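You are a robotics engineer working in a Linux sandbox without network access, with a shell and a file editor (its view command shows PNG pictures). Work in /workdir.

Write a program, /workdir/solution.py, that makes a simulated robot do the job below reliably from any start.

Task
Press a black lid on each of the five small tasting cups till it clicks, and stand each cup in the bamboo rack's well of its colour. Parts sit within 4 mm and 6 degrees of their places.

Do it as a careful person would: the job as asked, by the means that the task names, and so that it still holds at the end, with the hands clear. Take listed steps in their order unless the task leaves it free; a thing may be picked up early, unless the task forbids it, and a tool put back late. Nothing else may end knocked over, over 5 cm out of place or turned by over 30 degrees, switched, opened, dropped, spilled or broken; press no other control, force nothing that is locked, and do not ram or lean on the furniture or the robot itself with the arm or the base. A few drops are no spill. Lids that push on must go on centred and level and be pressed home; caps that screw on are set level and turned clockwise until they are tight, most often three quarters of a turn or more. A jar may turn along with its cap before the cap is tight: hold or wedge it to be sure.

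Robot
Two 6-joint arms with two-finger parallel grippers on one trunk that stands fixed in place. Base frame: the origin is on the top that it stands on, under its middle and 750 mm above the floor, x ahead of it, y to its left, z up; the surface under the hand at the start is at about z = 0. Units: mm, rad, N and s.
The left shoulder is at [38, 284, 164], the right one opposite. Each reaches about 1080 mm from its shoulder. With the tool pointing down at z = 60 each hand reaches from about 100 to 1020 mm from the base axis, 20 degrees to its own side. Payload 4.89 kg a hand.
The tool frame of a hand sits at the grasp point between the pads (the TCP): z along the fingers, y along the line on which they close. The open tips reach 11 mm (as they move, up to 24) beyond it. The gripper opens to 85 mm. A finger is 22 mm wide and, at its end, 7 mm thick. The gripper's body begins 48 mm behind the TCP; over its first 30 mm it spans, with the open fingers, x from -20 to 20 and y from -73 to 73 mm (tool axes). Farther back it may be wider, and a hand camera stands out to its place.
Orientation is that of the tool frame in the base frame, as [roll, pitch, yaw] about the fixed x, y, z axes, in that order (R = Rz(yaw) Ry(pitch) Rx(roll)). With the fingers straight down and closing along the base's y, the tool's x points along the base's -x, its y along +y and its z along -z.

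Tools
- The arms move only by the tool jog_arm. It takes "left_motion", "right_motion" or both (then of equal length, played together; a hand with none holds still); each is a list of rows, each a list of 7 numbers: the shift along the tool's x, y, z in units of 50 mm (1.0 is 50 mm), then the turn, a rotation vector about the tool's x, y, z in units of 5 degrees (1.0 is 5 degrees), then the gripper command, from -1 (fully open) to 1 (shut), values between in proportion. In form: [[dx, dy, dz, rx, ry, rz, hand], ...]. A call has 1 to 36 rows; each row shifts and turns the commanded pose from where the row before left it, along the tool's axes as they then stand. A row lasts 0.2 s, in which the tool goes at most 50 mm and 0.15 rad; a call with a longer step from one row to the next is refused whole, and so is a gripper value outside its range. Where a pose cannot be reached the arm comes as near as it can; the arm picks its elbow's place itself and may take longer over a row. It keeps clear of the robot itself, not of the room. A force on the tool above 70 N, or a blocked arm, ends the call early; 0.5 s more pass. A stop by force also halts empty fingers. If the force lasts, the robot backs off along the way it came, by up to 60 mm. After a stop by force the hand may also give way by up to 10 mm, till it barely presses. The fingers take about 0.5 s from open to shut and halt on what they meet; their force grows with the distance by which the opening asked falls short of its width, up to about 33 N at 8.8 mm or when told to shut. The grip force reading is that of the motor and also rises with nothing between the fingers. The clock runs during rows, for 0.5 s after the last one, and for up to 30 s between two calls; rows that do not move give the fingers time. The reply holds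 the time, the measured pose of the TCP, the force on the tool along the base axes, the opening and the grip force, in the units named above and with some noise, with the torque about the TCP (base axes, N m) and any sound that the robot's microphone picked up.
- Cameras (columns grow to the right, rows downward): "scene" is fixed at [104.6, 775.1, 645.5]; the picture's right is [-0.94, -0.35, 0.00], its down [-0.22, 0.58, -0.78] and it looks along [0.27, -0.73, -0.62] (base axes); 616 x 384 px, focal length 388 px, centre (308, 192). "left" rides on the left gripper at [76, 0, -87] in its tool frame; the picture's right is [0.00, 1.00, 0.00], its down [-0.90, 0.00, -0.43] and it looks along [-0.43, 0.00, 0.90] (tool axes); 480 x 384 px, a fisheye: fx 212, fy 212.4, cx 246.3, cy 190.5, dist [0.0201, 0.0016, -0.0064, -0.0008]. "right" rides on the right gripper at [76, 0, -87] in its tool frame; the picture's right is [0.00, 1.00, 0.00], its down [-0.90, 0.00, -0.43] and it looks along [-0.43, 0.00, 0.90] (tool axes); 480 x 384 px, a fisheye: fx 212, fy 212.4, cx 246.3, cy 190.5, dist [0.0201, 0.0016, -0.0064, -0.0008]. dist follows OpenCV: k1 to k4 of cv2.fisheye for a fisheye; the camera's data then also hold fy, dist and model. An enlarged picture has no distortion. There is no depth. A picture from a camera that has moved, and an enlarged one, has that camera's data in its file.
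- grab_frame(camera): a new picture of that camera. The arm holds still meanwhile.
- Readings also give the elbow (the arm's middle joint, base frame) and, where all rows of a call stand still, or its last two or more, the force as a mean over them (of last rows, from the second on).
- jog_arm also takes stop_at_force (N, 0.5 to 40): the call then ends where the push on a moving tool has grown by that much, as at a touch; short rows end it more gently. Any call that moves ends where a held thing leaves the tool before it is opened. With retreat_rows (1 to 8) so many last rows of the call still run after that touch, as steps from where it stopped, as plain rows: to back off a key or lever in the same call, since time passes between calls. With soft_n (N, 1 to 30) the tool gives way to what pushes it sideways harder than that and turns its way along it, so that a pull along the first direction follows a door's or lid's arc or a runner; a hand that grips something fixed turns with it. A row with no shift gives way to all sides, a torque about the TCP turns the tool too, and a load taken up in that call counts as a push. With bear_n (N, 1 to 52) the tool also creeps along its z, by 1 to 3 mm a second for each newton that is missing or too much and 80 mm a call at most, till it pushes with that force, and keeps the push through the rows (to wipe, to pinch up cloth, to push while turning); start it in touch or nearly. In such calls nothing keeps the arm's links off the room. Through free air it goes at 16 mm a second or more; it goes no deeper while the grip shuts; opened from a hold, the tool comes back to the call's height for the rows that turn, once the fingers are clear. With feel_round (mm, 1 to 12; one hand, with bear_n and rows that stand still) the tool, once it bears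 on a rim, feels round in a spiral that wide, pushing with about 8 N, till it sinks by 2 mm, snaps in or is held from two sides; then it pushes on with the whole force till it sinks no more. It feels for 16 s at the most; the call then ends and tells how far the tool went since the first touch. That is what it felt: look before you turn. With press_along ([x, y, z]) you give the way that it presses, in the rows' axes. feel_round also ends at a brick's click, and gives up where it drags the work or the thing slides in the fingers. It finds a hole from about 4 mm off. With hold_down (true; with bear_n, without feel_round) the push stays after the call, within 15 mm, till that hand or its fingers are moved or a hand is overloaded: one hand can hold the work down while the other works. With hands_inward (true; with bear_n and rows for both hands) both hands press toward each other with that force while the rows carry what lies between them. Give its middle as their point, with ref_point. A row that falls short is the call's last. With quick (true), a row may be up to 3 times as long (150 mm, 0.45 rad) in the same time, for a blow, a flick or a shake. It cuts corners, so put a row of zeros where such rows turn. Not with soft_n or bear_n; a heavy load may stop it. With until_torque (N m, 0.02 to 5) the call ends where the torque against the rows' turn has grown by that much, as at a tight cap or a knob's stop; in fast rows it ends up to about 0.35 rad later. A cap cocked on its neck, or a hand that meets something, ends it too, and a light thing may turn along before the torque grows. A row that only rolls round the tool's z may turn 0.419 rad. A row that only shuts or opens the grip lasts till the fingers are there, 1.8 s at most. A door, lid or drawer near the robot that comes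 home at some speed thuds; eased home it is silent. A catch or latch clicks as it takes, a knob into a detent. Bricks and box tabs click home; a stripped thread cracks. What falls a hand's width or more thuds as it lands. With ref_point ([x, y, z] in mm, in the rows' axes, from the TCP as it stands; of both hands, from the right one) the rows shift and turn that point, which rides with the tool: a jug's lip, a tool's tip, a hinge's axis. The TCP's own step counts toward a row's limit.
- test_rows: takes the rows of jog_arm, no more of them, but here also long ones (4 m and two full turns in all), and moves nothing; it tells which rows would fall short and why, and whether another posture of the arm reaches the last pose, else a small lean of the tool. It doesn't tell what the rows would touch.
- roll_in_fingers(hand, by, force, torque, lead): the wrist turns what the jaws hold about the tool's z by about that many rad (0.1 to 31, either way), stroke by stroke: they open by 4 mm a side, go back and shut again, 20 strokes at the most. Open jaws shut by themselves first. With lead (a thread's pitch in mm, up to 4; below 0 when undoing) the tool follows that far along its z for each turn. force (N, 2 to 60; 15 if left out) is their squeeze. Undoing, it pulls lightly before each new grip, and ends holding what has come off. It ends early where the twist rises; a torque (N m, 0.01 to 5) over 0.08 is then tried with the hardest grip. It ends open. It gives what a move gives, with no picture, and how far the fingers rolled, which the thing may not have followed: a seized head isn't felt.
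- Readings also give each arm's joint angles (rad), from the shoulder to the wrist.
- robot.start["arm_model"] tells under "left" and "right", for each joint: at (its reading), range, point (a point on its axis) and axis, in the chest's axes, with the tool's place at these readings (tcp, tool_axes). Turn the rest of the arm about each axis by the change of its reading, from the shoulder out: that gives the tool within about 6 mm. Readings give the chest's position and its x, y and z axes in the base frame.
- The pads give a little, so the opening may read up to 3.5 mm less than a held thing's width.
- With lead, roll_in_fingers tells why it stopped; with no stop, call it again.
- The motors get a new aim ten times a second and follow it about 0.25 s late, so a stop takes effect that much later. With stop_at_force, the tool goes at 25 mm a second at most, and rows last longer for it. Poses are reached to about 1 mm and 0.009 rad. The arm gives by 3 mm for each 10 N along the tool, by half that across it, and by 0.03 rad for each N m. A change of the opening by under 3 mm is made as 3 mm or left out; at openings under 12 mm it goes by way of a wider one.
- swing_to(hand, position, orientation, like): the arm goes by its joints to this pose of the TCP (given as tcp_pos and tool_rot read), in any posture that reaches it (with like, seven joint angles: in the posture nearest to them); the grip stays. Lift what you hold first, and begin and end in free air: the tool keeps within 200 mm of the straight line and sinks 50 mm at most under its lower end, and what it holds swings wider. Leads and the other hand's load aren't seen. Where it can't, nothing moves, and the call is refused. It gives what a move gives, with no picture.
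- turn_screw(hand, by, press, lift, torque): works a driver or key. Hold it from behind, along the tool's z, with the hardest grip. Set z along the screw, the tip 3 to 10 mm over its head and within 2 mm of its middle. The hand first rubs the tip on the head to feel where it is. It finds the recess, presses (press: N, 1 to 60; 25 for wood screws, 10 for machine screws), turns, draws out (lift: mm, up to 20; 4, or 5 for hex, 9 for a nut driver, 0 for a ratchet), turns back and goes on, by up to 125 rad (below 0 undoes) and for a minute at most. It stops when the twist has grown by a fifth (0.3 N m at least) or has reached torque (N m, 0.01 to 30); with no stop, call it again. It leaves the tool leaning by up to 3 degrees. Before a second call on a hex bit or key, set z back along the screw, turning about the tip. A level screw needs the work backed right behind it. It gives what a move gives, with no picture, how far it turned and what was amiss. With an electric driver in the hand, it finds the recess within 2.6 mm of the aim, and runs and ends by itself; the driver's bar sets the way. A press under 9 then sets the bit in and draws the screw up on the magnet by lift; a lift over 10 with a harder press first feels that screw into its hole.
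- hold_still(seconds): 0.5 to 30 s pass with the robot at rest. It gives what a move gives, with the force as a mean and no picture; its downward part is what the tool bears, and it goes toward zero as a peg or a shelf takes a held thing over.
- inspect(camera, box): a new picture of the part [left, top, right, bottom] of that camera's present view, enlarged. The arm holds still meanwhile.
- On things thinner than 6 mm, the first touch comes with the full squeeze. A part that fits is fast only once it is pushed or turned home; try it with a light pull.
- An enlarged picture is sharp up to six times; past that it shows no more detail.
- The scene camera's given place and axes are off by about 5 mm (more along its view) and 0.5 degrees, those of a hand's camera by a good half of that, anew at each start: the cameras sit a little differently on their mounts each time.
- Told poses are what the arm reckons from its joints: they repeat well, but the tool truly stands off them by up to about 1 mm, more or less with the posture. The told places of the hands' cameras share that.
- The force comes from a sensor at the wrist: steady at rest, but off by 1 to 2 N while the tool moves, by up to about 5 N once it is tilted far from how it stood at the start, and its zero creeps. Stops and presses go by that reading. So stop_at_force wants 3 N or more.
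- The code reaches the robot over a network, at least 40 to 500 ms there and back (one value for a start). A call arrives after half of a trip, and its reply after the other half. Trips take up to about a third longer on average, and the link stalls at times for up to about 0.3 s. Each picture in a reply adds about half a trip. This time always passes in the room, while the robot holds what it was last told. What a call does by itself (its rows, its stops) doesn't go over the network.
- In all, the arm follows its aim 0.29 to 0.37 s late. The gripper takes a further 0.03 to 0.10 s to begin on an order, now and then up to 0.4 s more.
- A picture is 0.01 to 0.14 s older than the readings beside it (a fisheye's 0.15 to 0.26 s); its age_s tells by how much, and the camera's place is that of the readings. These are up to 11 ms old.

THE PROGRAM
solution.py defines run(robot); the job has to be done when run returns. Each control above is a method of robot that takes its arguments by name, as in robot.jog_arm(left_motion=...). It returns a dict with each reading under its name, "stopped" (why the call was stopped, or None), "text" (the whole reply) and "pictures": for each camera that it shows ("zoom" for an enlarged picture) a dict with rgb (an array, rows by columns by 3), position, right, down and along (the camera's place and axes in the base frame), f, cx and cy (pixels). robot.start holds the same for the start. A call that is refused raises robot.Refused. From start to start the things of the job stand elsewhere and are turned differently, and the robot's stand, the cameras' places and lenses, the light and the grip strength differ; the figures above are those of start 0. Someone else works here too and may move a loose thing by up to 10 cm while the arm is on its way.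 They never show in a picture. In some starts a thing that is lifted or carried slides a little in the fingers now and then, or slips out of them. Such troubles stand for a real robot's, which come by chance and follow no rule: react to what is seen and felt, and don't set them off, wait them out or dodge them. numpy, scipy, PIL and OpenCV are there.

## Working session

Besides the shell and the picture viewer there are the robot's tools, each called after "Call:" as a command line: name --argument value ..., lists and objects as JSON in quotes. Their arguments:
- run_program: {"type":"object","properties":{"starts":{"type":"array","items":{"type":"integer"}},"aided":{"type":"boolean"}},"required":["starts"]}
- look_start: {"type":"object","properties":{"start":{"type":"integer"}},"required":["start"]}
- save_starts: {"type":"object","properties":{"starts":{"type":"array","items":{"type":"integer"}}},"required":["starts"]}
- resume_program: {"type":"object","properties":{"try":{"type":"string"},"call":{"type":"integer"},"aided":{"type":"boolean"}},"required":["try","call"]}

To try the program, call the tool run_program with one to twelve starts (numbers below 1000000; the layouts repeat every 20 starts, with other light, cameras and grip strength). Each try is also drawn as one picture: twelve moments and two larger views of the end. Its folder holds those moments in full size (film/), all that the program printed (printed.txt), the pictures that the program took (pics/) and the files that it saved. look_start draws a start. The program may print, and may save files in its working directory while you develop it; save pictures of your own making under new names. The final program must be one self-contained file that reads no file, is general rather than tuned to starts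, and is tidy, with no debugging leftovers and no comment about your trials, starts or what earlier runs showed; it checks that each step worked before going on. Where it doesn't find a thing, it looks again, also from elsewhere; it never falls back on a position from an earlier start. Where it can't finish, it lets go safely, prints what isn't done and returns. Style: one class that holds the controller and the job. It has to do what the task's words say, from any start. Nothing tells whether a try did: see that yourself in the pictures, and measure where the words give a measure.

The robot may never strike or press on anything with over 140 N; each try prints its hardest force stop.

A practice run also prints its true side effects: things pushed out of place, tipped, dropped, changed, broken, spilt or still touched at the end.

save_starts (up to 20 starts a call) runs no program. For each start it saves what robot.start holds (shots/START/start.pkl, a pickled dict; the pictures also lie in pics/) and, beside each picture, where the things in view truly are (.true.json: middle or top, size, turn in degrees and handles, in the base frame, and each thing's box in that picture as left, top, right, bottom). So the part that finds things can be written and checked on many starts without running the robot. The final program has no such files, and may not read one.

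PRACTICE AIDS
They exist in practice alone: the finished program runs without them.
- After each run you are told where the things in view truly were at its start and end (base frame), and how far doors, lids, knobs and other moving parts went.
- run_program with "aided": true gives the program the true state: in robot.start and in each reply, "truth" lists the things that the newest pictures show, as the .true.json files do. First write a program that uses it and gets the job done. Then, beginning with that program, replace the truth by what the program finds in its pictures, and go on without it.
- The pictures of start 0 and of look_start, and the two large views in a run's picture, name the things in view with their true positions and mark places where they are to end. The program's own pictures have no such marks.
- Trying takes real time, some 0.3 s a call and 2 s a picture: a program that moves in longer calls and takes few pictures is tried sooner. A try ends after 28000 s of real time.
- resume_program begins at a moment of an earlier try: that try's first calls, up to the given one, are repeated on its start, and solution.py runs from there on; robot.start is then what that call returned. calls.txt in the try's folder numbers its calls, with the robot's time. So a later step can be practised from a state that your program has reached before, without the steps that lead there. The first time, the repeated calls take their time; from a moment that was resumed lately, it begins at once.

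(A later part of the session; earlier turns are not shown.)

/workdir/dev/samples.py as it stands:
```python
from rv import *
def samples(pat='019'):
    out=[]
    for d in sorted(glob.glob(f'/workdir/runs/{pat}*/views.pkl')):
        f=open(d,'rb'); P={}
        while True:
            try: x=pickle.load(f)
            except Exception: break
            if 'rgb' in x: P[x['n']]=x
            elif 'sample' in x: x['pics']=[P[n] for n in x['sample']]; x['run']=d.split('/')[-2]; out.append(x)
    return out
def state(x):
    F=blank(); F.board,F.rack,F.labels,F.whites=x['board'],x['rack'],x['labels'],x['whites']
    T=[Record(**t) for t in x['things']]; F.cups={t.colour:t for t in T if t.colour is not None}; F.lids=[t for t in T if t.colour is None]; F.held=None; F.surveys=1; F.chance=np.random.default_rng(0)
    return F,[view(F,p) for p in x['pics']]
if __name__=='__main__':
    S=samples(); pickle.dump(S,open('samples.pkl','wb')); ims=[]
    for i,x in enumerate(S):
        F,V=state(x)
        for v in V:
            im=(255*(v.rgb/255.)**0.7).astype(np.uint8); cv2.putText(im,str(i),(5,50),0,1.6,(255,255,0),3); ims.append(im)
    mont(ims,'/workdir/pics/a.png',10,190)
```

```bash
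cd /workdir; cat src/e_motion.py
```

```text
    # ------------------------------------------------------------------ moving the arms

    def pose(self, hand):
        return (np.array(self.reading[hand + "_tcp_pos"], float),
                Rotation.from_euler("xyz", self.reading[hand + "_tool_rot"]))

    def rows(self, hand, poses, step, swing=0.13):
        """Rows that lead the tool from where it is through the poses, in straight lines."""
        position, turn = self.pose(hand)
        grip, rows = 1.0 - 2.0 * self.asked[hand] / 85.0, []
        for target, aim in poses:
            shift, twist = target - position, (turn.inv() * aim).as_rotvec()
            count = int(max(np.linalg.norm(shift) / step, np.linalg.norm(twist) / swing)) + 1
            for index in range(count):
                along = (turn * Rotation.from_rotvec(twist * index / count)).inv().apply(shift / count)
                rows.append([*map(float, along / 50.0), *map(float, np.degrees(twist / count) / 5.0), grip])
            position, turn = target, aim
        return rows

    def move(self, hand, poses, step=40.0, **options):
        """Moves through the poses and lets the arm settle; tells whether it was stopped on the way."""
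        rows = self.rows(hand, poses, step)
        rows += [[0.0] * 6 + rows[-1][6:]] * 2
        for first in range(0, len(rows), 36):
            self.reading = self.robot.jog_arm(**{hand + "_motion": rows[first:first + 36]}, **options)
            self.clicks += "snap" in str(self.reading.get("heard"))
            if self.reading["stopped"]:
                return True
        return False

    def shift(self, hand, by, step=40.0, **options):
        position, turn = self.pose(hand)
        return self.move(hand, [(position + by, turn)], step, **options)

    def grip(self, hand, opening):
        self.asked[hand] = float(np.clip(opening, 0.0, 85.0))
        for _ in range(3):
            if not self.shift(hand, np.zeros(3)):
                break

    def safe_height(self, hand, turn):
        """The TCP's height at which the fingers and what they hold pass over everything."""
        tops = [self.surface(thing)[:, 2].max() for thing in self.things()]
        below = 28.0
        if self.held:
            below = max(below, np.linalg.norm(self.surface(self.held)[:, [0, 2]], axis=1).max())
        return max([WELL_FLOOR + LID_SEAT + LID_HEIGHT, *tops]) + 12.0 + below

    def route(self, hand, target, aim):
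        """Poses that lead up, across and down to a pose, turning the way that the wrist allows."""
        position, turn = self.pose(hand)
        safe = self.safe_height(hand, turn)
        start, end = (np.array([*at[:2], max(at[2], safe)]) for at in (position, target))
        halfway = facing(*np.mean([yaw_and_tilt(turn), yaw_and_tilt(aim)], axis=0))
        poses = [(start, turn)] * int(start[2] > position[2] + 1.0)
        poses += [((start + end) / 2, halfway), (end, aim)]
        return poses + [(np.array(target, float), aim)] * int(end[2] > target[2] + 1.0)

    def travel(self, hand, target, aim):
        if self.move(hand, self.route(hand, target, aim)):
            raise Setback("the arm was stopped on its way")
        self.settle(hand, target, aim)

    def settle(self, hand, target, aim, tolerance=2.5):
        """Takes out what is left between the tool's pose and the one asked for."""
        for _ in range(3):
            position, turn = self.pose(hand)
            miss = np.linalg.norm(position - target)
            if miss < tolerance and (turn.inv() * aim).magnitude() < 0.012 * tolerance:
                return
            if miss > 25.0 or self.move(hand, [(np.array(target, float), aim)]):
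                break
        if np.linalg.norm(self.pose(hand)[0] - target) > 3.0:
            raise Setback("the arm did not reach its place")

    def rest(self, hand):
        """Takes a hand up and out to its side of the table."""
        target, (position, turn) = REST * [1, SIDES[hand], 1], self.pose(hand)
        if np.linalg.norm(position - target) > 5.0:
            if position[2] > 250.0:
                self.move(hand, [(np.array([*position[:2], target[2]]), turn)])
            self.travel(hand, target, facing())

    @staticmethod
    def hand_for(place):
        return "left" if place[1] > 0 else "right"

    def take_turn(self, place):
        """The hand on whose side a place lies; the other one makes room."""
        self.rest(OTHER[self.hand_for(place)])
        return self.hand_for(place)

    # ------------------------------------------------------------------ choosing poses

    def things(self):
        return [*self.cups.values(), *self.lids]

    @staticmethod
    def length(thing):
        return LID_HEIGHT if thing.colour is None else LID_SEAT + LID_HEIGHT if thing.lidded else CUP_HEIGHT

    @staticmethod
    def width(thing):
        return LID_WIDTH if thing.colour is None or thing.lidded else CUP_WIDTH

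    @staticmethod
    def middle(thing):
        return thing.foot + thing.axis * (LID_HEIGHT if thing.colour is None else CUP_HEIGHT) / 2

    def distance(self, thing, points):
        """How far points are from a thing, roughly."""
        along = (points - thing.foot) @ thing.axis
        across = np.linalg.norm(points - thing.foot - along[..., None] * thing.axis, axis=-1)
        return np.maximum(across - self.width(thing) / 2, np.maximum(-along, along - self.length(thing)))

    def clearance(self, points, spared):
        """The least distance of points from the other things, the rack, the robot's post and the area's bounds."""
        on_board = spun(points - [*self.board[:2], 0.0], -self.board[2])
        leaflet = np.max([(BOARD_HALF[0] + 10.0 - on_board[:, 0]) * 0.88 + points[:, 2] * 0.47,
                          np.abs(on_board[:, 1]) - 285.0, points[:, 2] - 275.0], axis=0)
        beyond = np.maximum(np.minimum(BOARD_HALF[0] + 140.0 - on_board[:, 0], on_board[:, 1] + BOARD_HALF[1] + 90.0),
                            points[:, 2] - 260.0)
        post = np.linalg.norm(points[:, :2], axis=1) - np.where(points[:, 2] < 125.0, 78.0, 45.0)
        rack = np.maximum(-self.inside(self.rack, RACK_HALF, points), 5.0 * (points[:, 2] - RACK_TOP))
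        board = np.maximum(-self.inside(self.board, BOARD_HALF, points), 15.0 * (points[:, 2] - BOARD_TOP))
        others = [self.distance(thing, points) for thing in self.things() if thing is not spared]
        return np.min([leaflet, beyond, post, rack, board, 15.0 * points[:, 2], *others])

    def rate(self, hand, option, points, spared):
        """What speaks against a pose of the tool; infinite where it is not clear or not for this arm."""
        yaw = yaw_and_tilt(option.turn)[0]
        reach = np.linalg.norm((option.position - option.turn.apply([0, 0, WRIST]))[:2] - self.bases[hand])
        if not (YAW_RANGE[hand][0] <= yaw <= YAW_RANGE[hand][1] and 232.0 < reach < 830.0):
            return np.inf
        room = self.clearance(option.position + option.turn.apply(points), spared)
        if room < 1.0:
            return np.inf
        return option.cost - min(room, 12.0) + 0.01 * abs(yaw) + 0.25 * max(265.0 - reach, reach - 780.0, 0.0)

    def in_reach(self, hand, poses):
        rows = self.rows(hand, poses, 80.0, 0.3)
        return len(rows) <= 36 and "every row is in reach" in self.robot.test_rows(**{hand + "_motion": rows})["text"]

    def choose(self, hand, options, opening, spared):
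        """Of options with a cost, a position and a turn, the best one that is clear and in reach.

        With each survey, chance has a greater say, so that what failed is not repeated in the same way."""
        points = gripper_points(opening)
        costs = np.array([self.rate(hand, option, points, spared) for option in options])
        for index in np.argsort(costs + self.chance.uniform(0.0, 0.6 * self.surveys, len(costs)))[:25]:
            option = options[index]
            if costs[index] < np.inf and self.in_reach(hand, self.route(hand, option.position, option.turn)):
                return option
        return None

    def grasp(self, thing, yaw, tilt):
        """The tool's pose for holding a thing, and the thing's width there."""
        turn = facing(yaw, tilt)
        if thing.colour is None:
            height, depth, width = 3.5, 3.5, LID_WIDTH
        elif thing.axis[2] < -0.7:
            height, depth, width = 16.0, 11.0, 41.0
        elif thing.axis[2] < 0.7:
            height, depth, width = 32.0, 11.0, 45.0
        else:
            height, depth, width = 62.0, 14.0, self.width(thing)
        aside = np.clip(tilt / 4.0, -5.0, 5.0) * (thing.colour is None and abs(thing.axis[2]) > 0.98)
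        position = thing.foot + height * thing.axis + turn.apply([aside, 0.0, depth - fingertip(width)])
        tips = position + turn.apply(list(product((-11, 11), (-width / 2 - 7, width / 2 + 7), [fingertip(width)])))
        floor = self.ground(self.middle(thing))[0] if self.surface(thing)[:, 2].min() > 30.0 else BOARD_TOP * (
            self.inside(self.board, BOARD_HALF, self.middle(thing))[0] > 0)
        return Record(position=position + UP * max(floor + 1.5 - tips[:, 2].min(), 0.0), turn=turn, width=width, cost=0.0)

    def grasps(self, thing):
        """Ways to take a thing, with the fingers closing level and square to its axis."""
        heading = np.degrees(np.arctan2(thing.axis[1], thing.axis[0]))
        yaws = np.arange(-150, 151, 15) if abs(thing.axis[2]) > 0.99 else (heading + np.array([0, 180])) % 360 - 180
        options = []
        for yaw, tilt in product(yaws, range(-30, 61 if thing.axis[2] < -0.7 else 37, 6)):
            option = self.grasp(thing, yaw, tilt)
            slant = self.slant(option.turn.inv().apply(thing.axis))
            if thing.axis[2] > 0.7 or thing.colour is None:
                option.cost = 0.4 * min(abs(slant), 180.0 - abs(slant))
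            elif thing.axis[2] < -0.7:
                option.cost = 0.4 * abs(slant)
            else:
                option.cost = 0.2 * abs(tilt) if not TILTS[0] < slant < TILTS[1] else 0.3 * abs(slant) - 50.0
            options.append(option)
        return options

    @staticmethod
    def slant(axis):
        """The tool's tilt at which an axis, given in tool axes, points up."""
        return np.degrees(np.arctan2(axis[0], -axis[2]))

    def posed(self, foot, yaw, lean=0.0):
        """The tool's pose that brings the held thing's foot to a place, its axis leaning toward the camera's side."""
        turn = facing(yaw, self.slant(self.held.axis) - lean)
        return Record(position=foot - turn.apply(self.held.foot), turn=turn, foot=foot, lean=lean, cost=0.0)

    def ways_to_stand(self, foot):
        return [self.posed(foot, yaw) for yaw in range(-150, 151, 15)]

    def ways_to_lay(self, spot):
        """Poses that lay the held cup down so that it can be taken anew, with the fingers slanting toward its foot."""
        options, slope = [], LYING_SLOPES[self.held.lidded]
        for yaw, side in product(range(-150, 151, 30), (1, -1)):
            axis = spun([-side * np.cos(slope), 0.0, np.sin(slope)], yaw)
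            foot = spot + FOOT_RADIUS * np.cos(slope) * UP - CUP_HEIGHT / 2 * axis * [1, 1, 0]
            option = self.posed(foot, yaw, side * (90.0 - np.degrees(slope)))
            again = self.grasp(changed(self.held, foot=foot, axis=axis), (yaw + 90 - 90 * side + 180) % 360 - 180, -30.0)
            option.cost = self.rate(self.hand_for(spot), again, gripper_points(again.width + 14.0), None)
            options += [option] * int(TILTS[0] < yaw_and_tilt(option.turn)[1] < TILTS[1])
        return options

    def good_for_pressing(self, places):
        """Whether a cup at each place stands wholly on the board, where both hands can work on it."""
        places = np.atleast_2d(places)
        reach = np.array([np.linalg.norm(places[:, :2] - base, axis=1) for base in self.bases.values()])
        return ((self.inside(self.board, BOARD_HALF, places) > 16.0) & (self.inside(self.rack, RACK_HALF, places) < -18.0)
                & (reach.min(axis=0) > 265.0) & (reach.max(axis=0) < 720.0))

    def free_spots(self, near):
        """Roomy places on the board, best first and some way apart."""
        spots = self.laid(self.board, np.array(list(product(range(-130, 131, 10), range(-350, 351, 10), [BOARD_TOP]))))
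        spots = spots[self.good_for_pressing(spots) & self.good_for_pressing(spots + [0, 12, 0])
                      & self.good_for_pressing(spots - [0, 12, 0])]
        room = np.min([np.linalg.norm((spots - self.middle(thing))[:, :2], axis=1) for thing in self.things()]
                      + [45.0 - self.inside(self.rack, RACK_HALF, spots), np.full(len(spots), 105.0)], axis=0)
        chosen = []
        for index in np.argsort(0.03 * np.linalg.norm((spots - near)[:, :2], axis=1) - room):
            if room[index] > 70.0 and all(np.linalg.norm(spots[index] - other) > 35.0 for other in chosen):
                chosen.append(spots[index])
        return chosen[:10]
```

```bash
cd /workdir; cat src/f_job.py; cat dev/build.py; cat dev/tail.py; cat dev/inj.py
```

```text
    # ------------------------------------------------------------------ handling things

    def look(self, hand, thing, cover=None):
        """The thing as a close picture shows it now; cover is a held thing that may hide part of it."""
        for reach in (6.0, 14.0):
            view = self.zoom(hand, self.middle(thing), 50.0 + reach)
            if cover:
                self.hide(view, self.surface(cover))
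            level = thing.resting and abs(thing.axis[2]) > 0.9
            seen = self.fit_thing([view], thing, reach, (8.0, 8.0, 0.4 if thing.resting else 2.0), 0.4 if level else 3.0)
            if not level:
                seen = self.fit_thing([view], seen, 2.0, (8.0, 8.0, 0.4 if thing.resting else 2.0), 3.0)
            if seen.quality > GOOD_FIT and self.has_shade([view], seen):
                return seen
        raise Setback("a thing is not where it was")

    def holds(self, hand):
        return self.reading[hand + "_finger_force"] > 1.0 and self.reading[hand + "_opening"] > 30.0

    def is_rigid(self, hand):
        """Whether the fingers are on a lid, rather than on a paper wall that gives and slides."""
        return self.reading[hand + "_finger_force"] > 10.0

    def look_in_hand(self, hand):
        """Measures how the held thing sits in the fingers now, and returns it in the base frame."""
        if not self.holds(hand):
            raise Setback("a thing has left the fingers")
        position, turn = self.pose(hand)
        thing = changed(self.held, foot=position + turn.apply(self.held.foot), axis=turn.apply(self.held.axis))
        view = self.zoom(hand, self.middle(thing), 55.0)
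        seen = self.fit_thing([view], thing, 3.0, (2.0, 2.0, 1.0), 2.0)
        if seen.quality < (SURE_FIT if self.is_rigid(hand) else GOOD_FIT):
            pads, fits = position + turn.apply([0.0, 0.0, 14.0]), []
            for angle, slide in product(range(-24, 25, 6), (-5.0, 0.0, 5.0, 10.0)):
                twist = Rotation.from_rotvec(turn.apply([0.0, angle, 0.0]), degrees=True)
                guess = changed(thing, foot=pads + twist.apply(thing.foot - pads) - slide * UP, axis=twist.apply(thing.axis))
                fits.append(self.fit_thing([view], guess, 10.0, (6.0,) * 3, 6.0))
            best = self.fit_thing([view], max(fits, key=lambda fit: fit.quality), 2.0, (3.0,) * 3, 4.0)
            seen = best if best.quality > seen.quality + 0.08 else seen
        if not self.is_rigid(hand):
            ray = self.middle(seen) - view.position
            seen.foot += unit(ray) * (np.linalg.norm(self.middle(thing) - view.position) - np.linalg.norm(ray))
        if seen.quality < GOOD_FIT:
            raise Setback("the held thing is not to be made out")
        self.held = changed(seen, foot=turn.inv().apply(seen.foot - position), axis=turn.inv().apply(seen.axis))
        return seen

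    def forget(self, thing):
        self.lids = [lid for lid in self.lids if lid is not thing]
        self.cups = {colour: cup for colour, cup in self.cups.items() if cup is not thing}

    def pick(self, thing):
        """Takes a thing up and returns the hand that holds it."""
        hand = self.take_turn(self.middle(thing))
        options = self.grasps(thing)
        for margin in (14.0, 8.0):
            plan = self.choose(hand, options, options[0].width + margin, thing)
            if plan:
                break
        else:
            raise Setback("there is no room to take a thing")
        self.asked[hand] = plan.width + margin
        self.travel(hand, [*plan.position[:2], self.safe_height(hand, plan.turn) + 8.0], plan.turn)
        seen = thing
        for _ in range(4):
            before, seen = seen, self.look(hand, seen)
            plan = self.grasp(seen, *yaw_and_tilt(plan.turn))
            above = np.array([*plan.position[:2], self.surface(seen)[:, 2].max() + 30.0])
            if before is not thing and np.linalg.norm(before.foot - seen.foot) < 2.0:
                break
            self.move(hand, [(np.array([*above[:2], self.pose(hand)[0][2]]), plan.turn), (above, plan.turn)], 25.0)
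        self.settle(hand, above, plan.turn, 0.7)
        self.move(hand, [(plan.position, plan.turn)], 5.0, stop_at_force=TOUCH + 1.0)
        if self.pose(hand)[0][2] > plan.position[2] + 3.0:
            raise Setback("the fingers met something on their way down")
        self.grip(hand, plan.width - 4.5)
        width = self.reading[hand + "_opening"]
        if not self.holds(hand) or width > plan.width + 5.0:
            raise Setback("the fingers did not close on the thing")
        position, turn = self.pose(hand)
        foot, axis = turn.inv().apply([seen.foot - position, seen.axis])
        self.forget(thing)
        self.held = changed(seen, foot=foot * [1, 0, 1], axis=unit(axis * [1, 0, 1]), hand=hand)
        if self.shift(hand, 24.0 * UP, 8.0):
            raise Setback("a thing slipped as it was lifted")
        return hand

    def lower(self, hand, foot, entry, tolerance, lean=0.0):
        """Sets the held thing down with its foot at a place; entry is the height from which it may touch."""
        yaw, over = yaw_and_tilt(self.pose(hand)[1])[0], np.array([*foot[:2], entry + 5.0])
        for _ in range(3):
            plan = self.posed(over, yaw, lean)
            level = max(self.pose(hand)[0][2], plan.position[2])
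            if self.move(hand, [(np.array([*plan.position[:2], level]), plan.turn), (plan.position, plan.turn)], 25.0):
                raise Setback("the arm was stopped over the place")
            self.look_in_hand(hand)
            plan = self.posed(over, yaw, lean)
            self.settle(hand, plan.position, plan.turn, 0.6)
            clicks = self.clicks
            rigid = self.is_rigid(hand)
            touched = self.shift(hand, (foot[2] - over[2] - 2.0 - 3.0 * rigid) * UP, 2.0, stop_at_force=TOUCH)
            seen = self.look_in_hand(hand)
            miss = seen.foot - foot
            seated = max(miss[2], -0.5 * miss[2], np.linalg.norm(miss[:2])) < tolerance
            if self.clicks > clicks or seated and (touched or not rigid):
                return seen
            self.shift(hand, (over[2] - seen.foot[2]) * UP, 8.0)
        raise Setback("a thing does not come to rest where it should")

    def let_go(self, hand):
        """Opens the fingers wider than the held thing and takes them straight up."""
        self.grip(hand, self.width(self.held) + 11.0)
        self.held = None
        position, turn = self.pose(hand)
        self.move(hand, [(np.array([*position[:2], max(position[2], self.safe_height(hand, turn) + 8.0)]), turn)], 20.0)

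    def hover(self, hand, plan):
        """Carries the held thing to beside a place, so that the camera sees both."""
        aside = plan.turn.apply([-55.0, 0.0, 0.0]) * [1, 1, 0]
        self.travel(hand, [*(plan.position + aside)[:2], self.safe_height(hand, plan.turn)], plan.turn)
        return self.look_in_hand(hand)

    def keep(self, thing):
        if thing.colour is None:
            self.lids.append(thing)
        else:
            self.cups[thing.colour] = thing

    def put_down(self, hand):
        """Stands the held thing on a free spot of the board; a cup that the wrist cannot right is laid there."""
        self.look_in_hand(hand)
        can_stand = TILTS[0] < self.slant(self.held.axis) < TILTS[1]
        for standing in [True] * int(can_stand) + [False] * (self.held.colour is not None):
            options = []
            for rank, spot in enumerate(self.free_spots(self.pose(hand)[0])):
                for option in self.ways_to_stand(spot) if standing else self.ways_to_lay(spot):
                    option.cost += rank
                    options.append(option)
            plan = self.choose(hand, options, self.width(self.held) + 11.0, None)
            if plan:
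                self.travel(hand, [*plan.position[:2], self.safe_height(hand, plan.turn)], plan.turn)
                self.look_in_hand(hand)
                thing = self.lower(hand, plan.foot, plan.foot[2] + 4.0, 6.0, plan.lean)
                self.let_go(hand)
                self.keep(self.at_rest(self.look(hand, self.at_rest(thing))))
                return
        raise Setback("there is no room to put a thing down")

    def put_lid_on(self, lid, cup):
        hand = self.pick(lid)
        plan = self.choose(hand, self.ways_to_stand(cup.foot + (LID_SEAT + 2.0) * UP), LID_WIDTH + 12.0, cup)
        if not plan:
            raise Setback("there is no room to put a lid on")
        cup = self.look(hand, cup, self.hover(hand, plan))
        self.keep(cup)
        clicks = self.clicks
        self.lower(hand, cup.foot + (LID_SEAT + 2.0) * UP, cup.foot[2] + CUP_HEIGHT, 2.2)
        if self.clicks > clicks:
            self.clicked.add(cup.colour)
        self.let_go(hand)
        self.keep(changed(cup, lidded=True))
        self.press(self.cups[cup.colour], hand)

    def press(self, cup, hand):
        """Presses on the middle of a cup's lid with the shut fingers, harder and harder till it clicks."""
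        top = cup.foot + (LID_SEAT + LID_HEIGHT + fingertip(0.0)) * UP
        now = yaw_and_tilt(self.pose(hand)[1])[0]
        plan = self.choose(hand, [Record(position=top, turn=facing(yaw), cost=0.03 * abs(yaw - now))
                                  for yaw in range(-150, 151, 15)], 0.0, cup)
        if not plan:
            raise Setback("there is no room to press a lid")
        self.asked[hand] = 0.0
        self.travel(hand, top + 45.0 * UP, plan.turn)
        seen = self.look(hand, changed(cup, foot=cup.foot + 1.5 * UP))
        top[:2] = (seen.foot + LID_SEAT * seen.axis)[:2]
        self.move(hand, [(top + 10.0 * UP, plan.turn)])
        self.settle(hand, top + 10.0 * UP, plan.turn, 0.7)
        idle, clicks = self.reading[hand + "_contact_force"][2], self.clicks
        if not self.shift(hand, -16.0 * UP, 2.0, stop_at_force=TOUCH):
            raise Setback("there is no lid under the fingers")
        if np.linalg.norm(self.look(hand, seen).foot - seen.foot) > 4.0:
            raise Setback("the fingers are not on the lid's middle")
        most = 15.0 if cup.colour in self.clicked else HARDEST_PRESS
        while self.clicks == clicks and abs(self.reading[hand + "_contact_force"][2] - idle) < most:
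            if self.shift(hand, -2.5 * UP) or self.pose(hand)[0][2] < top[2] - 8.0:
                break
        self.shift(hand, 60.0 * UP, 15.0)
        if self.clicks > clicks:
            self.clicked.add(cup.colour)
        if cup.colour not in self.clicked:
            raise Setback("a lid did not click")
        self.keep(self.look(hand, changed(cup, foot=np.array([*top[:2], cup.foot[2]]))))

    def put_in_well(self, cup):
        hand = self.pick(cup)
        plan = self.choose(hand, self.ways_to_stand(self.well(cup.colour)), LID_WIDTH + 12.0, None)
        if not plan:
            raise Setback("there is no room at a well")
        held = self.hover(hand, plan)
        view = self.zoom(hand, self.laid(self.rack, np.array([-15.0, WELL_YS[cup.colour], RACK_TOP])), 90.0)
        for thing in [held, *self.things()]:
            self.hide(view, self.surface(thing))
        rack, quality = self.fit_flat([view], self.rack_contour(), self.rack, 5.0)
        if quality < GOOD_FIT:
            raise Setback("the rack is not where it was")
        self.rack = rack
        self.lower(hand, self.well(cup.colour), RACK_TOP, 3.0)
        self.let_go(hand)
        self.keep(self.look(hand, changed(cup, foot=self.well(cup.colour), axis=UP, resting=True)))

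    # ------------------------------------------------------------------ the job

    def is_home(self, cup):
        return np.linalg.norm(cup.foot - self.well(cup.colour)) < 4.0 and cup.axis[2] > np.cos(np.radians(5.0))

    def step(self):
        """Does the next thing that the job needs; False if nothing is left that can be done."""
        self.clicked -= {colour for colour, cup in self.cups.items() if not cup.lidded}
        unready = [cup for colour, cup in self.cups.items() if colour not in self.clicked]
        for cup in unready:
            if cup.axis[2] < 0.99 or not self.good_for_pressing(cup.foot)[0]:
                self.put_down(self.pick(cup))
                return True
        for cup in unready:
            if cup.lidded:
                self.press(cup, self.take_turn(cup.foot))
                return True
        if unready and self.lids:
            lid, cup = min(product(self.lids, unready), key=lambda pair: np.linalg.norm(pair[0].foot - pair[1].foot))
            self.put_lid_on(lid, cup)
            return True
        if len(self.clicked) < len(WELL_YS) and self.surveys < ROUNDS - 2:
            return False
        for colour, cup in self.cups.items():
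            if colour in self.clicked and not self.is_home(cup):
                if cup.axis[2] < 0.9:
                    self.put_down(self.pick(cup))
                else:
                    self.put_in_well(cup)
                return True
        return False

    def undone(self):
        """What is still missing, in words."""
        faults = []
        for colour in range(len(WELL_YS)):
            cup = self.cups.get(colour)
            name = f"the cup for well {colour + 1} from the left"
            if cup is None:
                faults.append(f"{name} was not found")
            elif not (cup.lidded and colour in self.clicked):
                faults.append(f"{name} has no lid pressed on")
            elif not self.is_home(cup):
                faults.append(f"{name} is not in its well")
        return faults

    def recover(self):
        """Puts down whatever is still held, and takes the hands up."""
        if self.held:
            hand = self.held.hand
            try:
                self.look_in_hand(hand)
                self.put_down(hand)
            except Setback:
                pass
            if self.held:
                if self.reading[hand + "_opening"] > self.asked[hand] + 1.5:
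                    self.shift(hand, (20.0 - self.pose(hand)[0][2]) * UP, 5.0, stop_at_force=TOUCH)
                self.let_go(hand)
        for hand in SIDES:
            if self.pose(hand)[0][2] < 200.0:
                if self.asked[hand] > 0.0:
                    self.grip(hand, max(self.asked[hand], self.reading[hand + "_opening"] + 8.0))
                self.shift(hand, (200.0 - self.pose(hand)[0][2]) * UP, 20.0)

    def run(self):
        misses = 0
        for _ in range(ROUNDS):
            try:
                for hand in SIDES:
                    self.asked[hand] = 85.0
                    self.rest(hand)
                self.survey()
                if not self.undone():
                    break
                misses = 0 if self.all_found() else misses + 1
                if misses in (1, 2):
                    raise Setback("not all cups and lids are found")
                for _ in range(30):
                    if not self.step():
                        break
            except Setback as setback:
                print("Looking again:", setback)
                self.recover()
        for hand in SIDES:
            self.rest(hand)
        print("Not done: " + "; ".join(self.undone()) if self.undone() else "All five cups are lidded and in their wells.")


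def run(robot):
    TastingFlight(robot).run()
import glob,sys
def source():
    parts=sorted(glob.glob('/workdir/src/[a-z]_*.py'))
    txt=[open(p).read().rstrip('\n')+'\n' for p in parts]
    out=txt[0]
    if 'class TastingFlight' not in out: out+='\n\nclass TastingFlight:\n'
    for t in txt[1:]: out+='\n'+t
    return out
if __name__=='__main__':
    s=source()
    open('/workdir/dev/flight.py','w').write(s)
    for tail in sys.argv[1:]: s+='\n\n'+open(tail).read()
    open('/workdir/solution.py','w').write(s)
# ---- development wrapper
import pickle, time, sys, traceback
ROUNDS = 8
np.set_printoptions(suppress=True, linewidth=200, precision=1)
class Dev(TastingFlight):
    LOG = None
    def log(s, *a):
        print('%6.1f' % s.reading['time'], *a, file=s.LOG); s.LOG.flush()
    def d(s, t):
        if t is None: return 'None'
        return '%s%s %s ax%s q%.2f' % ('lid' if t.colour is None else 'GYRBP'[t.colour], '+' * t.lidded, t.foot.round(1), (np.degrees(t.axis[:2]).round(1) if t.axis[2] > .9 else (t.axis * 100).round()), getattr(t, 'quality', 0))
    def tr(s, t):
        if t is None: return ''
        best = None
        for u in s.truth:
            if ('sip lid' if t.colour is None else 'tasting cup') in u['name']:
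                e = s.middle(t) - u['centre']
                if best is None or np.linalg.norm(e) < np.linalg.norm(best[0]): best = (e, u['tilt'])
        return '' if best is None else 'err%s t%s' % (best[0].round(1), best[1])
    def picture(s, hand, box):
        reply = s.robot.inspect(camera=hand, box=[int(edge) for edge in box])
        p = reply['pictures']['zoom']; s.truth = reply.get('truth', [])
        v = s.make_view(hand, p, s.pose(hand), s.reading[hand + '_opening']); v.n = s.n; s.n += 1
        pickle.dump(dict(p, rgb=cv2.imencode('.jpg', p['rgb'][..., ::-1], [1, 97])[1], hand=hand, n=v.n, truth=s.truth, mount=s.mounts[hand], time=s.reading['time'], tool={k: x for k, x in s.reading.items() if k.startswith(hand)}), s.PICS); s.PICS.flush()
        return v
    def fit_thing(s, views, thing, *a):
        r = super().fit_thing(views, thing, *a); s.fits.append(r)
        pickle.dump(dict(fit=[v.n for v in views], guess=vars(thing), args=a, out=vars(r), by=sys._getframe(1).f_code.co_name), s.PICS)
        return r
    def move(s, hand, poses, step=40.0, **o):
        r = super().move(hand, poses, step, **o); q = s.reading
        if r or q.get('heard') or o or sys._getframe(2).f_code.co_name in ('grip', 'press'):
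            s.log('     mv', hand[0], sys._getframe(2).f_code.co_name, q[hand + '_tcp_pos'], 'F', q[hand + '_contact_force'], 'op', q[hand + '_opening'], 'ask', round(s.asked[hand], 1), q[hand + '_finger_force'], (q['stopped'] or '')[:60 if 'force on' in (q['stopped'] or '') or 'held thing' in (q['stopped'] or '') else 300], q.get('heard') or '')
        
        return r
    def choose(s, hand, options, opening, spared):
        r = super().choose(hand, options, opening, spared)
        s.log('   choose', hand, r and (r.position.round(1), np.round(yaw_and_tilt(r.turn)), 'room %.1f' % s.clearance(r.position + r.turn.apply(gripper_points(opening)), spared)))
        return r
    def fit_mount(s, *a):
        r = super().fit_mount(*a); s.log('mount', r); return r
def wrap(name, show):
    def f(s, *a, **k):
        s.fits = []
        if not show: s.log(name, *[s.d(x) if isinstance(x, Record) else x for x in a])
        try: r = getattr(TastingFlight, name)(s, *a, **k)
        except Setback as e:
            if not hasattr(e, 'seen'): e.seen = 1; s.log('!!', name, e, 'pic', s.n - 1, [s.d(x) for x in s.fits[-3:]]); s.EV.append('%.0fs:%s' % (s.reading['time'], name))
            raise
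        if show: s.log('  ', name, 'p%d' % (s.n - 1), s.d(r), s.tr(r), np.round([x.quality * 100 for x in s.fits[-8:]]).astype(int), s.d(s.held) if name == 'look_in_hand' else '')
        return r
    setattr(Dev, name, f)
for n in ('look', 'look_in_hand', 'examine'): wrap(n, True)
for n in ('survey', 'pick', 'put_down', 'put_lid_on', 'press', 'put_in_well', 'recover', 'lower'): wrap(n, False)
def make(robot):
    s = Dev(robot); s.LOG = open('log.txt', 'w'); s.PICS = open('views.pkl', 'wb'); s.n = 0; s.EV = []; s.fits = []; s.truth = []
    return s
def run(robot):
    s = make(robot); s.run()

# ---- injected drops
DROP_P, DROP_MAX = 0.22, 5
def inj_move(s, hand, poses, step=40.0, **o):
    if not hasattr(s, 'rng'): s.rng = np.random.default_rng(int(s.robot.start['pictures']['left']['rgb'].sum()) + SEED); s.drops = 0
    rows = s.rows(hand, poses, step)
    if s.held and s.held.hand == hand and not o and len(rows) >= 3 and s.drops < DROP_MAX and s.holds(hand) and s.rng.random() < DROP_P and WHICH(s.held):
        k = int(s.rng.integers(0, min(len(rows), 30))); g = rows[0][6]; op = 1 - 2 * (s.reading[hand + '_opening'] + 7) / 85
        rows = rows[:k] + [r[:6] + [op] for r in (rows[k:] + [[0.] * 7] * 2)[:2]] + [[0.] * 6 + [op]] * 2 + [[0.] * 6 + [g]] * 4
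        s.reading = s.robot.jog_arm(**{hand + '_motion': rows[:36]}); s.drops += 1
        s.log('## drop', s.d(s.held)[:4], s.reading[hand + '_tcp_pos'], s.reading.get('heard'), s.reading[hand + '_opening']); s.EV.append('drop')
        return True
    return plain_move(s, hand, poses, step, **o)
plain_move = Dev.move; Dev.move = inj_move
def inj_survey(s):
    s.seen_truth = {}
    try: plain_survey(s)
    finally:
        T = list(s.seen_truth.values())
        odd = [t for t in T if t['tilt'] > 2 or (round(t['centre'][2]) not in (19, 20, 44, 50, 77, 78, 79, 80, 84))]
        if odd: s.log('## odd', ' | '.join('%s %s t%s' % (t['name'].split()[0][:3], np.round(t['centre']).astype(int), t['tilt']) for t in odd))
        s.log('## found', len(s.cups), len(s.lids), sum(c.lidded for c in s.cups.values()), [s.d(t) for t in s.things() if not t.resting])
plain_survey = Dev.survey; Dev.survey = inj_survey
def inj_picture(s, hand, box):
    v = plain_picture(s, hand, box)
    for t in s.truth:
        if 'sip lid' in t['name'] or 'tasting cup' in t['name']: s.seen_truth[(t['name'], tuple(np.round(np.array(t['centre']) / 4)))] = t
    return v
plain_picture = Dev.picture; Dev.picture = inj_picture
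SEED = 0; ROUNDS = 12
WHICH = lambda t: True
```

```bash
cd /workdir; ls dev; ls runs | tail -30; cat dev/t20.py; echo ------; cat dev/t14.py; echo -----; cat dev/sum.py; echo ----; cat dev/rv.py; echo ----; cat dev/drops.py
```

```text
base.py
build.py
col.py
collect.py
drops.py
fk.py
flight.py
geo.py
inj.py
mont.py
off.py
rv.py
samples.pkl
samples.py
sol_v017.py
sum.py
t1.py
t10.py
t11.py
t12.py
t13.py
t14.py
t15.py
t16.py
t17.py
t18.py
t19.py
t2.py
t20.py
t3.py
t4.py
t5.py
t6.py
t7.py
t8.py
t9.py
tail.py
tail_inj.py
v.py
010_start4
011_start1
012_start1
013_start1
014_start0
014_start11
014_start14
014_start2
015_start11
015_start14
015_start19
015_start4
016_start14
016_start19
017_start10
017_start12
017_start3
017_start5
017_start6
017_start7
017_start8
017_start9
018_start13
018_start15
018_start16
018_start18
019_start23
019_start33
019_start35
019_start36
from samples import *
import time
flight.LEAST=float(sys.argv[1]); flight.NTOP=int(sys.argv[2]); flight.AREA_HIGH[0]=700
S=pickle.load(open('samples.pkl','rb')); ims=[]
for i,x in enumerate(S):
    if len(sys.argv)>3 and i not in eval(sys.argv[3]): continue
    F,V=state(x); th=Record(**x['thing']); g=x['guess']; t0=time.time()
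    G=F.guess_black(g*[1,1,0]+[0,0,18]) if th.colour is None else [changed(th,foot=g-32*UP,axis=UP)]
    t=F.identify(V,G); c=np.array(x['truth']['centre']); dt=time.time()-t0
    ga=F.guess_askew(V,G[0])
    print(i,x['truth']['name'][:3],int(th.lidded),x['truth']['tilt'],'|',ga and ((F.middle(ga[0])-c).round(),round(np.degrees(np.arccos(ga[0].axis[2])))),t and (desc(t)[:2],'%.2f'%t.quality,(F.middle(t)-c).round(1),round(np.degrees(np.arccos(t.axis[2]))),t.resting),'%.1fs'%dt)
    if len(sys.argv)>4:
        if not t and ga: t=max([F.fit_thing(V,q,12,(8,8,5),8) for q in ga],key=lambda t:t.quality); print('   best',desc(t),(F.middle(t)-c).round(1))
        for v in V: ims.append(outline(F,v,t,(0,255,0)) if t else v.rgb)
if ims: mont(ims,'/workdir/pics/a.png',4,450)
------
from t12 import *
# offline check of leads on recorded surveys
def surveys(P):
    ns=sorted(P); out=[]; i=0
    while i+12<=len(ns):
        if all(P[n]['f']<330 and P[n]['tool'][P[n]['hand']+'_tcp_pos'][2]>300 for n in ns[i:i+12]): out.append(ns[i:i+12]); i+=12
        else: i+=1
    return out
if __name__=='__main__':
  for run in sys.argv[1:]:
    F,P,Fs=prep(run); ms={P[n]['hand']:P[n]['mount'] for n in sorted(P)}
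    for ns in surveys(P)[:3]:
        V=[view(F,P[n]) for n in ns]
        for v in V: F.mount(v,ms[v.hand]); F.paint(v)
        T={(t['name'],tuple(t['centre'])):t for n in ns for t in P[n]['truth'] if 'tasting cup' in t['name'] or 'sip lid' in t['name']}
        F.cups={}; F.lids=[]; t0=time.time(); L=list(F.leads(V,[])); out=[]
        for (nm,c),t in T.items():
            if 'lid' in nm and c[2]>70: continue
            hit=[(i,round(min(np.linalg.norm(F.middle(g)-c) for g in gs if (g.colour is None)==('lid' in nm)))) for i,gs in enumerate(L) if any((g.colour is None)==('lid' in nm) and np.linalg.norm(F.middle(g)-c)<15 for g in gs)]
            out.append(nm[:1]+str(hit).replace(' ',''))
        print(run,ns[0],len(L),' '.join(out))
-----
import sys,glob,re
for d in sorted(glob.glob(f'/workdir/runs/{sys.argv[1]}*')):
    out=[]
    for l in open(d+'/log.txt'):
        w=l.split(); t=w[0].split('.')[0]
        if w[1]=='!!' or w[1]=='##': out.append('\n   '+t+' '+' '.join(w[1:])[:170]+'\n   ')
        elif w[1]=='survey': out.append('S@'+t)
        elif w[1] in('put_down','recover','flip','lay_down'): out.append(w[1])
        elif w[1]=='put_lid_on': out.append('L'+re.findall(r' ([GYRBP])\+? ',l)[0])
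        elif w[1]=='put_in_well': out.append('W'+w[2][0])
        elif w[1]=='mv' and 'snap' in w[-1]: out.append('snap%.0f'%float(l.split('F [')[1].split(']')[0].split(',')[2]))
        elif w[1]=='mv' and ('thud' in l or 'left the tool' in l): out.append('<%s %s %s>'%(t,w[3],'thud' if 'thud' in l else 'left'))
    print(d.split('/')[-1],' '.join(out))
----
import sys,pickle,glob; sys.path.insert(0,'/workdir/dev')
from off import *
def stream(run):
    f=open(glob.glob(f'/workdir/runs/{run}*/views.pkl')[0] if '_' not in run else f'/workdir/runs/{run}/views.pkl','rb'); P={}; Fs=[]
    while True:
        try: d=pickle.load(f)
        except Exception: break
        if 'fit' in d: Fs.append(d)
        elif 'rgb' in d: P[d['n']]=d
    return P,Fs
def view(F,p,mount=True):
    p=dict(p); 
    if p['rgb'].ndim<3: p['rgb']=np.ascontiguousarray(cv2.imdecode(p['rgb'],1)[...,::-1])
    if mount: F.mounts[p['hand']]=p['mount']
    return toview(F,p)
def outline(F,v,t,col,im=None,up=2):
    fr=frame_of(t.axis); return draw(v,t.foot+F.edges(t,fr@(v.position-t.foot))[0]@fr,col,im,up)
def showfits(run,ns,cols=2,size=640,crop=None,which=-1):
    P,Fs=stream(run); F=blank(); ims=[]
    for n in ns:
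        v=view(F,P[n]); im=cv2.resize(v.rgb,None,fx=2,fy=2,interpolation=cv2.INTER_CUBIC)
        im=(255*(im/255.)**0.6*np.where(cv2.resize(v.free,None,fx=2,fy=2)[...,None]>0,1,.8)).astype(np.uint8)
        fs=[f for f in Fs if n in f['fit']]
        if fs:
            f=max(fs,key=lambda f:f['out']['quality']) if which is None else fs[which]
            im=outline(F,v,Record(**f['guess']),(255,0,0),im); im=outline(F,v,Record(**f['out']),(0,255,0),im)
        if crop: im=im[crop[1]:crop[3],crop[0]:crop[2]]
        ims.append(np.ascontiguousarray(im))
    mont(ims,'/workdir/pics/a.png',cols,size)
def err(F,t,truth):
    best=None
    for u in truth:
        if ('sip lid' if t.colour is None else 'tasting cup') in u['name']:
            e=F.middle(t)-u['centre']
            if best is None or np.linalg.norm(e)<np.linalg.norm(best[0]): best=(e,u['tilt'])
    return best
def desc(t): return '%s%s %s ax%s q%.2f' % ('lid' if t.colour is None else 'GYRBP'[t.colour], '+' * t.lidded, t.foot.round(1), (np.degrees(t.axis[:2]).round(1) if t.axis[2] > .9 else (t.axis * 100).round()), getattr(t, 'quality', 0))
if __name__=='__main__':
    showfits(sys.argv[1],eval(sys.argv[2]),int(sys.argv[3]),int(sys.argv[4]),which=eval(sys.argv[5]) if len(sys.argv)>5 else -1)
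----

def run(robot):
    s = make(robot); rng = np.random.default_rng(int(robot.start['pictures']['left']['rgb'].sum()))
    def fresh():
        for h in SIDES: s.asked[h] = 85.0; s.rest(h)
        s.survey()
    fresh()
    while sum(c.lidded for c in s.cups.values()) < 2:
        try: s.step()
        except Setback: s.recover(); fresh()
    s.all_found = lambda: False
    for i in range(17):
        try:
            lids = [l for l in s.lids if l.resting and l.axis[2] > .99 and not getattr(l, 'fake', 0)]
            cups = [c for c in s.cups.values() if c.resting and c.axis[2] > .99 and not getattr(c, 'fake', 0)]
            pool = lids if lids and i < 11 else cups
            if not pool: break
            thing = pool[rng.integers(len(pool))]
            hand = s.pick(thing)
            kind = rng.choice(['cup', 'cup', 'cup', 'well', 'rack', 'lid'] if thing.colour is None else ['well', 'well', 'well', 'rack', 'cup'])
            off = spun([rng.uniform(6, 34), 0, 0], rng.uniform(0, 360))
            others = [c for c in cups if c is not thing]
            if kind == 'cup' and others: at = others[rng.integers(len(others))].foot + off
            elif kind == 'lid' and s.lids: at = s.lids[rng.integers(len(s.lids))].foot + off
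            elif kind == 'rack': at = s.laid(s.rack, np.array([-43 + rng.uniform(-20, 8), rng.uniform(-150, 150), 0]))
            else: at = s.well(rng.integers(5)) + off * (1 if thing.colour is None else .6)
            s.travel(hand, [at[0], at[1], s.safe_height(hand, facing()) - (rng.uniform(0, 12))], facing())
            s.grip(hand, s.reading[hand + '_opening'] + 12); s.held = None; s.robot.hold_still(seconds=6)
            s.asked[hand] = 85.; s.travel(hand, [np.clip(at[0], 300, 450), at[1], 340], facing())
            r = s.robot.grab_frame(camera=hand); name = 'sip lid' if thing.colour is None else ['green', 'yellow', 'red', 'blue', 'purple'][thing.colour] + ' tasting'
            known = [s.middle(l) for l in s.lids] + [c.foot + 65.5 * c.axis for c in s.cups.values() if c.lidded]
            T = [t for t in r['truth'] if name in t['name']]
            if not T: s.log('## lost'); continue
            t = max(T, key=lambda t: min([np.linalg.norm(np.array(t['centre']) - k) for k in known] + [999]))
            c = np.array(t['centre'], float); guess = c + rng.normal(0, 5, 3)
            views = s.look_around(guess)
            found = s.best_match(views, s.guess_black(guess) if thing.colour is None else [changed(thing, foot=c - 32 * UP)], 10.0)
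            s.log('## sample', kind, name[:3], thing.lidded, [v.n for v in views], t['centre'], t['tilt'], s.d(found))
            pickle.dump(dict(sample=[v.n for v in views], truth=t, guess=guess, kind=kind, thing=vars(thing), things=[vars(x) for x in s.things()], board=s.board, rack=s.rack, labels=s.labels, whites=s.whites), s.PICS); s.PICS.flush()
            s.keep(found if found and (found.colour is None) == (thing.colour is None) else changed(thing, foot=c - UP * (7.5 if thing.colour is None else 32), resting=False, fake=1))
        except Setback as e:
            s.recover()
            if 'thing' in dir(): thing.fake = 1
    s.PICS.flush()
```

```bash
cd /workdir; python3 dev/build.py; cd dev; cat samples.py; cat t12.py | head -30; timeout 560 python3 t20.py 0.45 12
```

```text
from rv import *
def samples(pat='019'):
    out=[]
    for d in sorted(glob.glob(f'/workdir/runs/{pat}*/views.pkl')):
        f=open(d,'rb'); P={}
        while True:
            try: x=pickle.load(f)
            except Exception: break
            if 'rgb' in x: P[x['n']]=x
            elif 'sample' in x: x['pics']=[P[n] for n in x['sample']]; x['run']=d.split('/')[-2]; out.append(x)
    return out
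def state(x):
    F=blank(); F.board,F.rack,F.labels,F.whites=x['board'],x['rack'],x['labels'],x['whites']
    T=[Record(**t) for t in x['things']]; F.cups={t.colour:t for t in T if t.colour is not None}; F.lids=[t for t in T if t.colour is None]; F.held=None; F.surveys=1; F.chance=np.random.default_rng(0)
    return F,[view(F,p) for p in x['pics']]
if __name__=='__main__':
    S=samples(); pickle.dump(S,open('samples.pkl','wb')); ims=[]
    for i,x in enumerate(S):
        F,V=state(x)
        for v in V:
            im=(255*(v.rgb/255.)**0.7).astype(np.uint8); cv2.putText(im,str(i),(5,50),0,1.6,(255,255,0),3); ims.append(im)
    mont(ims,'/workdir/pics/a.png',10,190)
from rv import *
import glob,time
def prep(run):
    P,Fs=stream(run); F=blank(); F.whites={}
    V=[view(F,P[i]) for i in range(12)]; ms={P[n]['hand']:P[n]['mount'] for n in sorted(P)}
    for v in V: F.mount(v,ms[v.hand])
    F.board,_=F.find_board(V); F.balance(V); F.rack,_=F.find_rack(V)
    C=[view(F,P[i]) for i in range(12,20)]
    for v in C: F.mount(v,ms[v.hand])
    F.rack=F.fit_rack(C[:1],F.rack,6.)[0]; F.labels=F.read_labels(C)
    return F,P,Fs
if __name__=='__main__':
  for run in sys.argv[1:]:
    F,P,Fs=prep(run); G={}
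    for f in Fs:
        if f['by']=='examine' and f['args'][0]==3: G.setdefault(tuple(f['fit']),[]).append(f['out'])
    print(run,np.degrees(np.arctan2(*F.labels.T[::-1])).round())
    for k,gs in list(G.items())[:24]:
        V=[view(F,P[n]) for n in k]; T=[Record(**g) for g in gs]
        if T[0].colour is None and k[0]>36: continue
        q2=[np.mean([F.fit_thing([v],t,2.5,(2,2,2.),2.).quality for v in V]) for t in T]
        i=int(np.argmax(q2)); b=T[i]; e=np.linalg.norm(err(F,b,P[k[0]]['truth'])[0]) if err(F,b,P[k[0]]['truth']) else 99
        hue=''
        if b.colour is not None and e<5:
            pts=rings([(h,np.interp(h,*zip(*CUP_SLEEVE))) for h in range(12,57,4)],36)@frame_of(b.axis); nr=unit(pts-np.outer(pts@b.axis,b.axis)); ts=[]
            for v in V:
                sh=Record(**{**vars(v),'free':v.free.copy()}); F.hide(sh,b.foot+rings(F.top_of(b))@frame_of(b.axis)); px=project(v,b.foot+pts)[None]
                ok=(sample(sh.free,px)[0]>.99)&(nr@unit(v.position-b.foot)>.15); ts.append(sample(F.tint(v),px)[0][ok])
            ts=np.vstack(ts); m=np.median(ts,axis=0); hue='n%d hue %.0f sat %.2f'%(len(ts),np.degrees(np.arctan2(m[1],m[0])),np.linalg.norm(m))
        print('  ',k[0],desc(b)[:4],'e%.0f'%e,'q %.2f -> %.2f'%(b.quality,q2[i]),'next %.2f -> %.2f'%(sorted([t.quality for t in T]+[0])[-2],sorted(q2+[0])[-2]),hue)
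0 sma 0 180 | (array([-2.,  2., 21.]), 18) ('li', '0.76', array([ 0.7, -0.1,  0.5]), 180, True) 0.7s
1 sma 0 180 | (array([-2.,  1.,  2.]), 149) ('li', '0.78', array([-0.2,  1. ,  0.5]), 180, True) 0.8s
2 sma 0 142 | (array([-1., -1.,  2.]), 148) ('li', '0.82', array([ 0.5, -0.1, -0.2]), 141, False) 3.1s
3 gre 0 87 | (array([ 2., -2.,  4.]), 102) ('G ', '0.69', array([-0.4,  0.5, -0.7]), 83, True) 3.6s
4 red 1 80 | (array([ 1., -1., -1.]), 74) None 3.7s
5 yel 0 52 | (array([-0.,  2.,  2.]), 53) ('Y ', '0.75', array([ 0.9,  1.5, -1. ]), 51, False) 3.6s
6 pur 1 0 | (array([-12.,  -2.,   9.]), 13) ('P+', '0.63', array([-0.3, -0.1,  0. ]), 0, True) 0.2s
7 pur 1 30 | (array([-1.,  1., -2.]), 29) None 3.2s
8 sma 0 174 | (array([-3.,  2.,  5.]), 168) ('li', '0.62', array([-0.9,  1.1, -1.5]), 180, True) 0.7s
9 sma 0 180 | (array([-1.,  0.,  3.]), 161) ('li', '0.97', array([-0.4, -0.1,  0.5]), 180, True) 0.7s
10 yel 1 0 | (array([-2.,  2., -4.]), 6) ('Y+', '0.57', array([-0.5,  0.5, -0.5]), 1, False) 1.4s
11 red 1 75 | (array([-1.,  1., -3.]), 69) None 3.5s
12 gre 0 83 | (array([ 3.,  2., -1.]), 92) None 3.4s
13 pur 0 83 | (array([-2.,  1., -0.]), 83) ('P ', '0.63', array([-1.3,  0.7, -0.8]), 87, False) 3.4s
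14 sma 0 114 | (array([ 7., -5.,  6.]), 9) None 2.9s
15 sma 0 0 | (array([-1.,  0., -4.]), 167) ('li', '0.81', array([-0.4, -1.1, -0.5]), 0, True) 0.7s
16 sma 0 180 | (array([-2., -1.,  5.]), 165) ('li', '0.83', array([ 0.2, -0.7,  0.5]), 180, True) 0.6s
17 blu 1 0 | (array([  1.,  -0., -11.]), 5) ('B+', '0.69', array([ 0.8, -0.5,  0.3]), 1, False) 3.2s
18 yel 0 84 | (array([ 0., -2.,  2.]), 84) ('Y ', '0.73', array([-3.4, -0.7,  0.3]), 83, True) 3.2s
19 red 0 56 | (array([-0.,  1., -3.]), 62) ('R ', '0.73', array([-0.3, -1.1, -0.4]), 54, False) 3.5s
20 gre 1 80 | (array([-2.,  0.,  2.]), 73) ('G+', '0.51', array([ 2.2, -2. , -0.9]), 72, False) 3.3s
21 sma 0 180 | (array([-2., -0.,  5.]), 168) ('li', '0.94', array([-0. , -0.6,  0.5]), 180, True) 0.6s
22 sma 0 111 | (array([ 2.,  2., 23.]), 124) None 3.2s
23 sma 0 174 | (array([-0.,  0.,  7.]), 171) ('li', '0.70', array([ 1.3,  0.6, -1.5]), 180, True) 0.8s
24 gre 0 47 | (array([ 0., -1.,  1.]), 51) ('G ', '0.61', array([ 0.8,  0.8, -0.7]), 45, False) 3.7s
25 red 0 84 | (array([1., 4., 3.]), 90) ('R ', '0.63', array([ 1.1, -0.3, -2.1]), 88, False) 3.6s
26 blu 0 83 | (array([-0., -0.,  5.]), 92) ('B ', '0.68', array([ 1. , -0.8, -1.6]), 89, False) 3.6s
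27 yel 1 140 | (array([-2., -1.,  0.]), 134) ('Y+', '0.61', array([-0.1, -0.8, -0.1]), 143, False) 3.5s
28 pur 1 140 | (array([-3.,  0., -2.]), 129) ('P+', '0.65', array([ 1.4,  0.1, -1.2]), 143, False) 3.7s
```

```bash
cd /workdir/dev; timeout 560 python3 t20.py 0.45 12 '[4,7,11,12,14,22]' show
```

```text
4 red 1 80 | (array([ 1., -1., -1.]), 74) None 3.4s
   best R [329.4  62.6  56.3] ax[ 87.   1. -49.] q0.37 [-13.7  -1.1   4.6]
7 pur 1 30 | (array([-1.,  1., -2.]), 29) None 3.2s
   best P [486.3   8.7 100.1] ax[-19.  22. -96.] q0.41 [ 4.2 -4.3 13.5]
11 red 1 75 | (array([-1.,  1., -3.]), 69) None 3.5s
   best R+ [ 478.1 -101.7   46.1] ax[-89.  28.  36.] q0.37 [-0.5  0.1 -1.5]
12 gre 0 83 | (array([ 3.,  2., -1.]), 92) None 3.4s
   best G [577.3 -31.7  31.4] ax[-100.   -5.    5.] q0.50 [-1.6  0.6 -0.1]
14 sma 0 114 | (array([ 7., -5.,  6.]), 9) None 3.0s
   best lid [404.2  60.4  27. ] ax[  7.  13. -99.] q0.28 [ 20.7  -9.6 -18.4]
22 sma 0 111 | (array([ 2.,  2., 23.]), 124) None 3.1s
   best lid [ 378.3 -193.9   50.8] ax[-16.  91. -38.] q0.24 [9.1 1.9 9. ]
```

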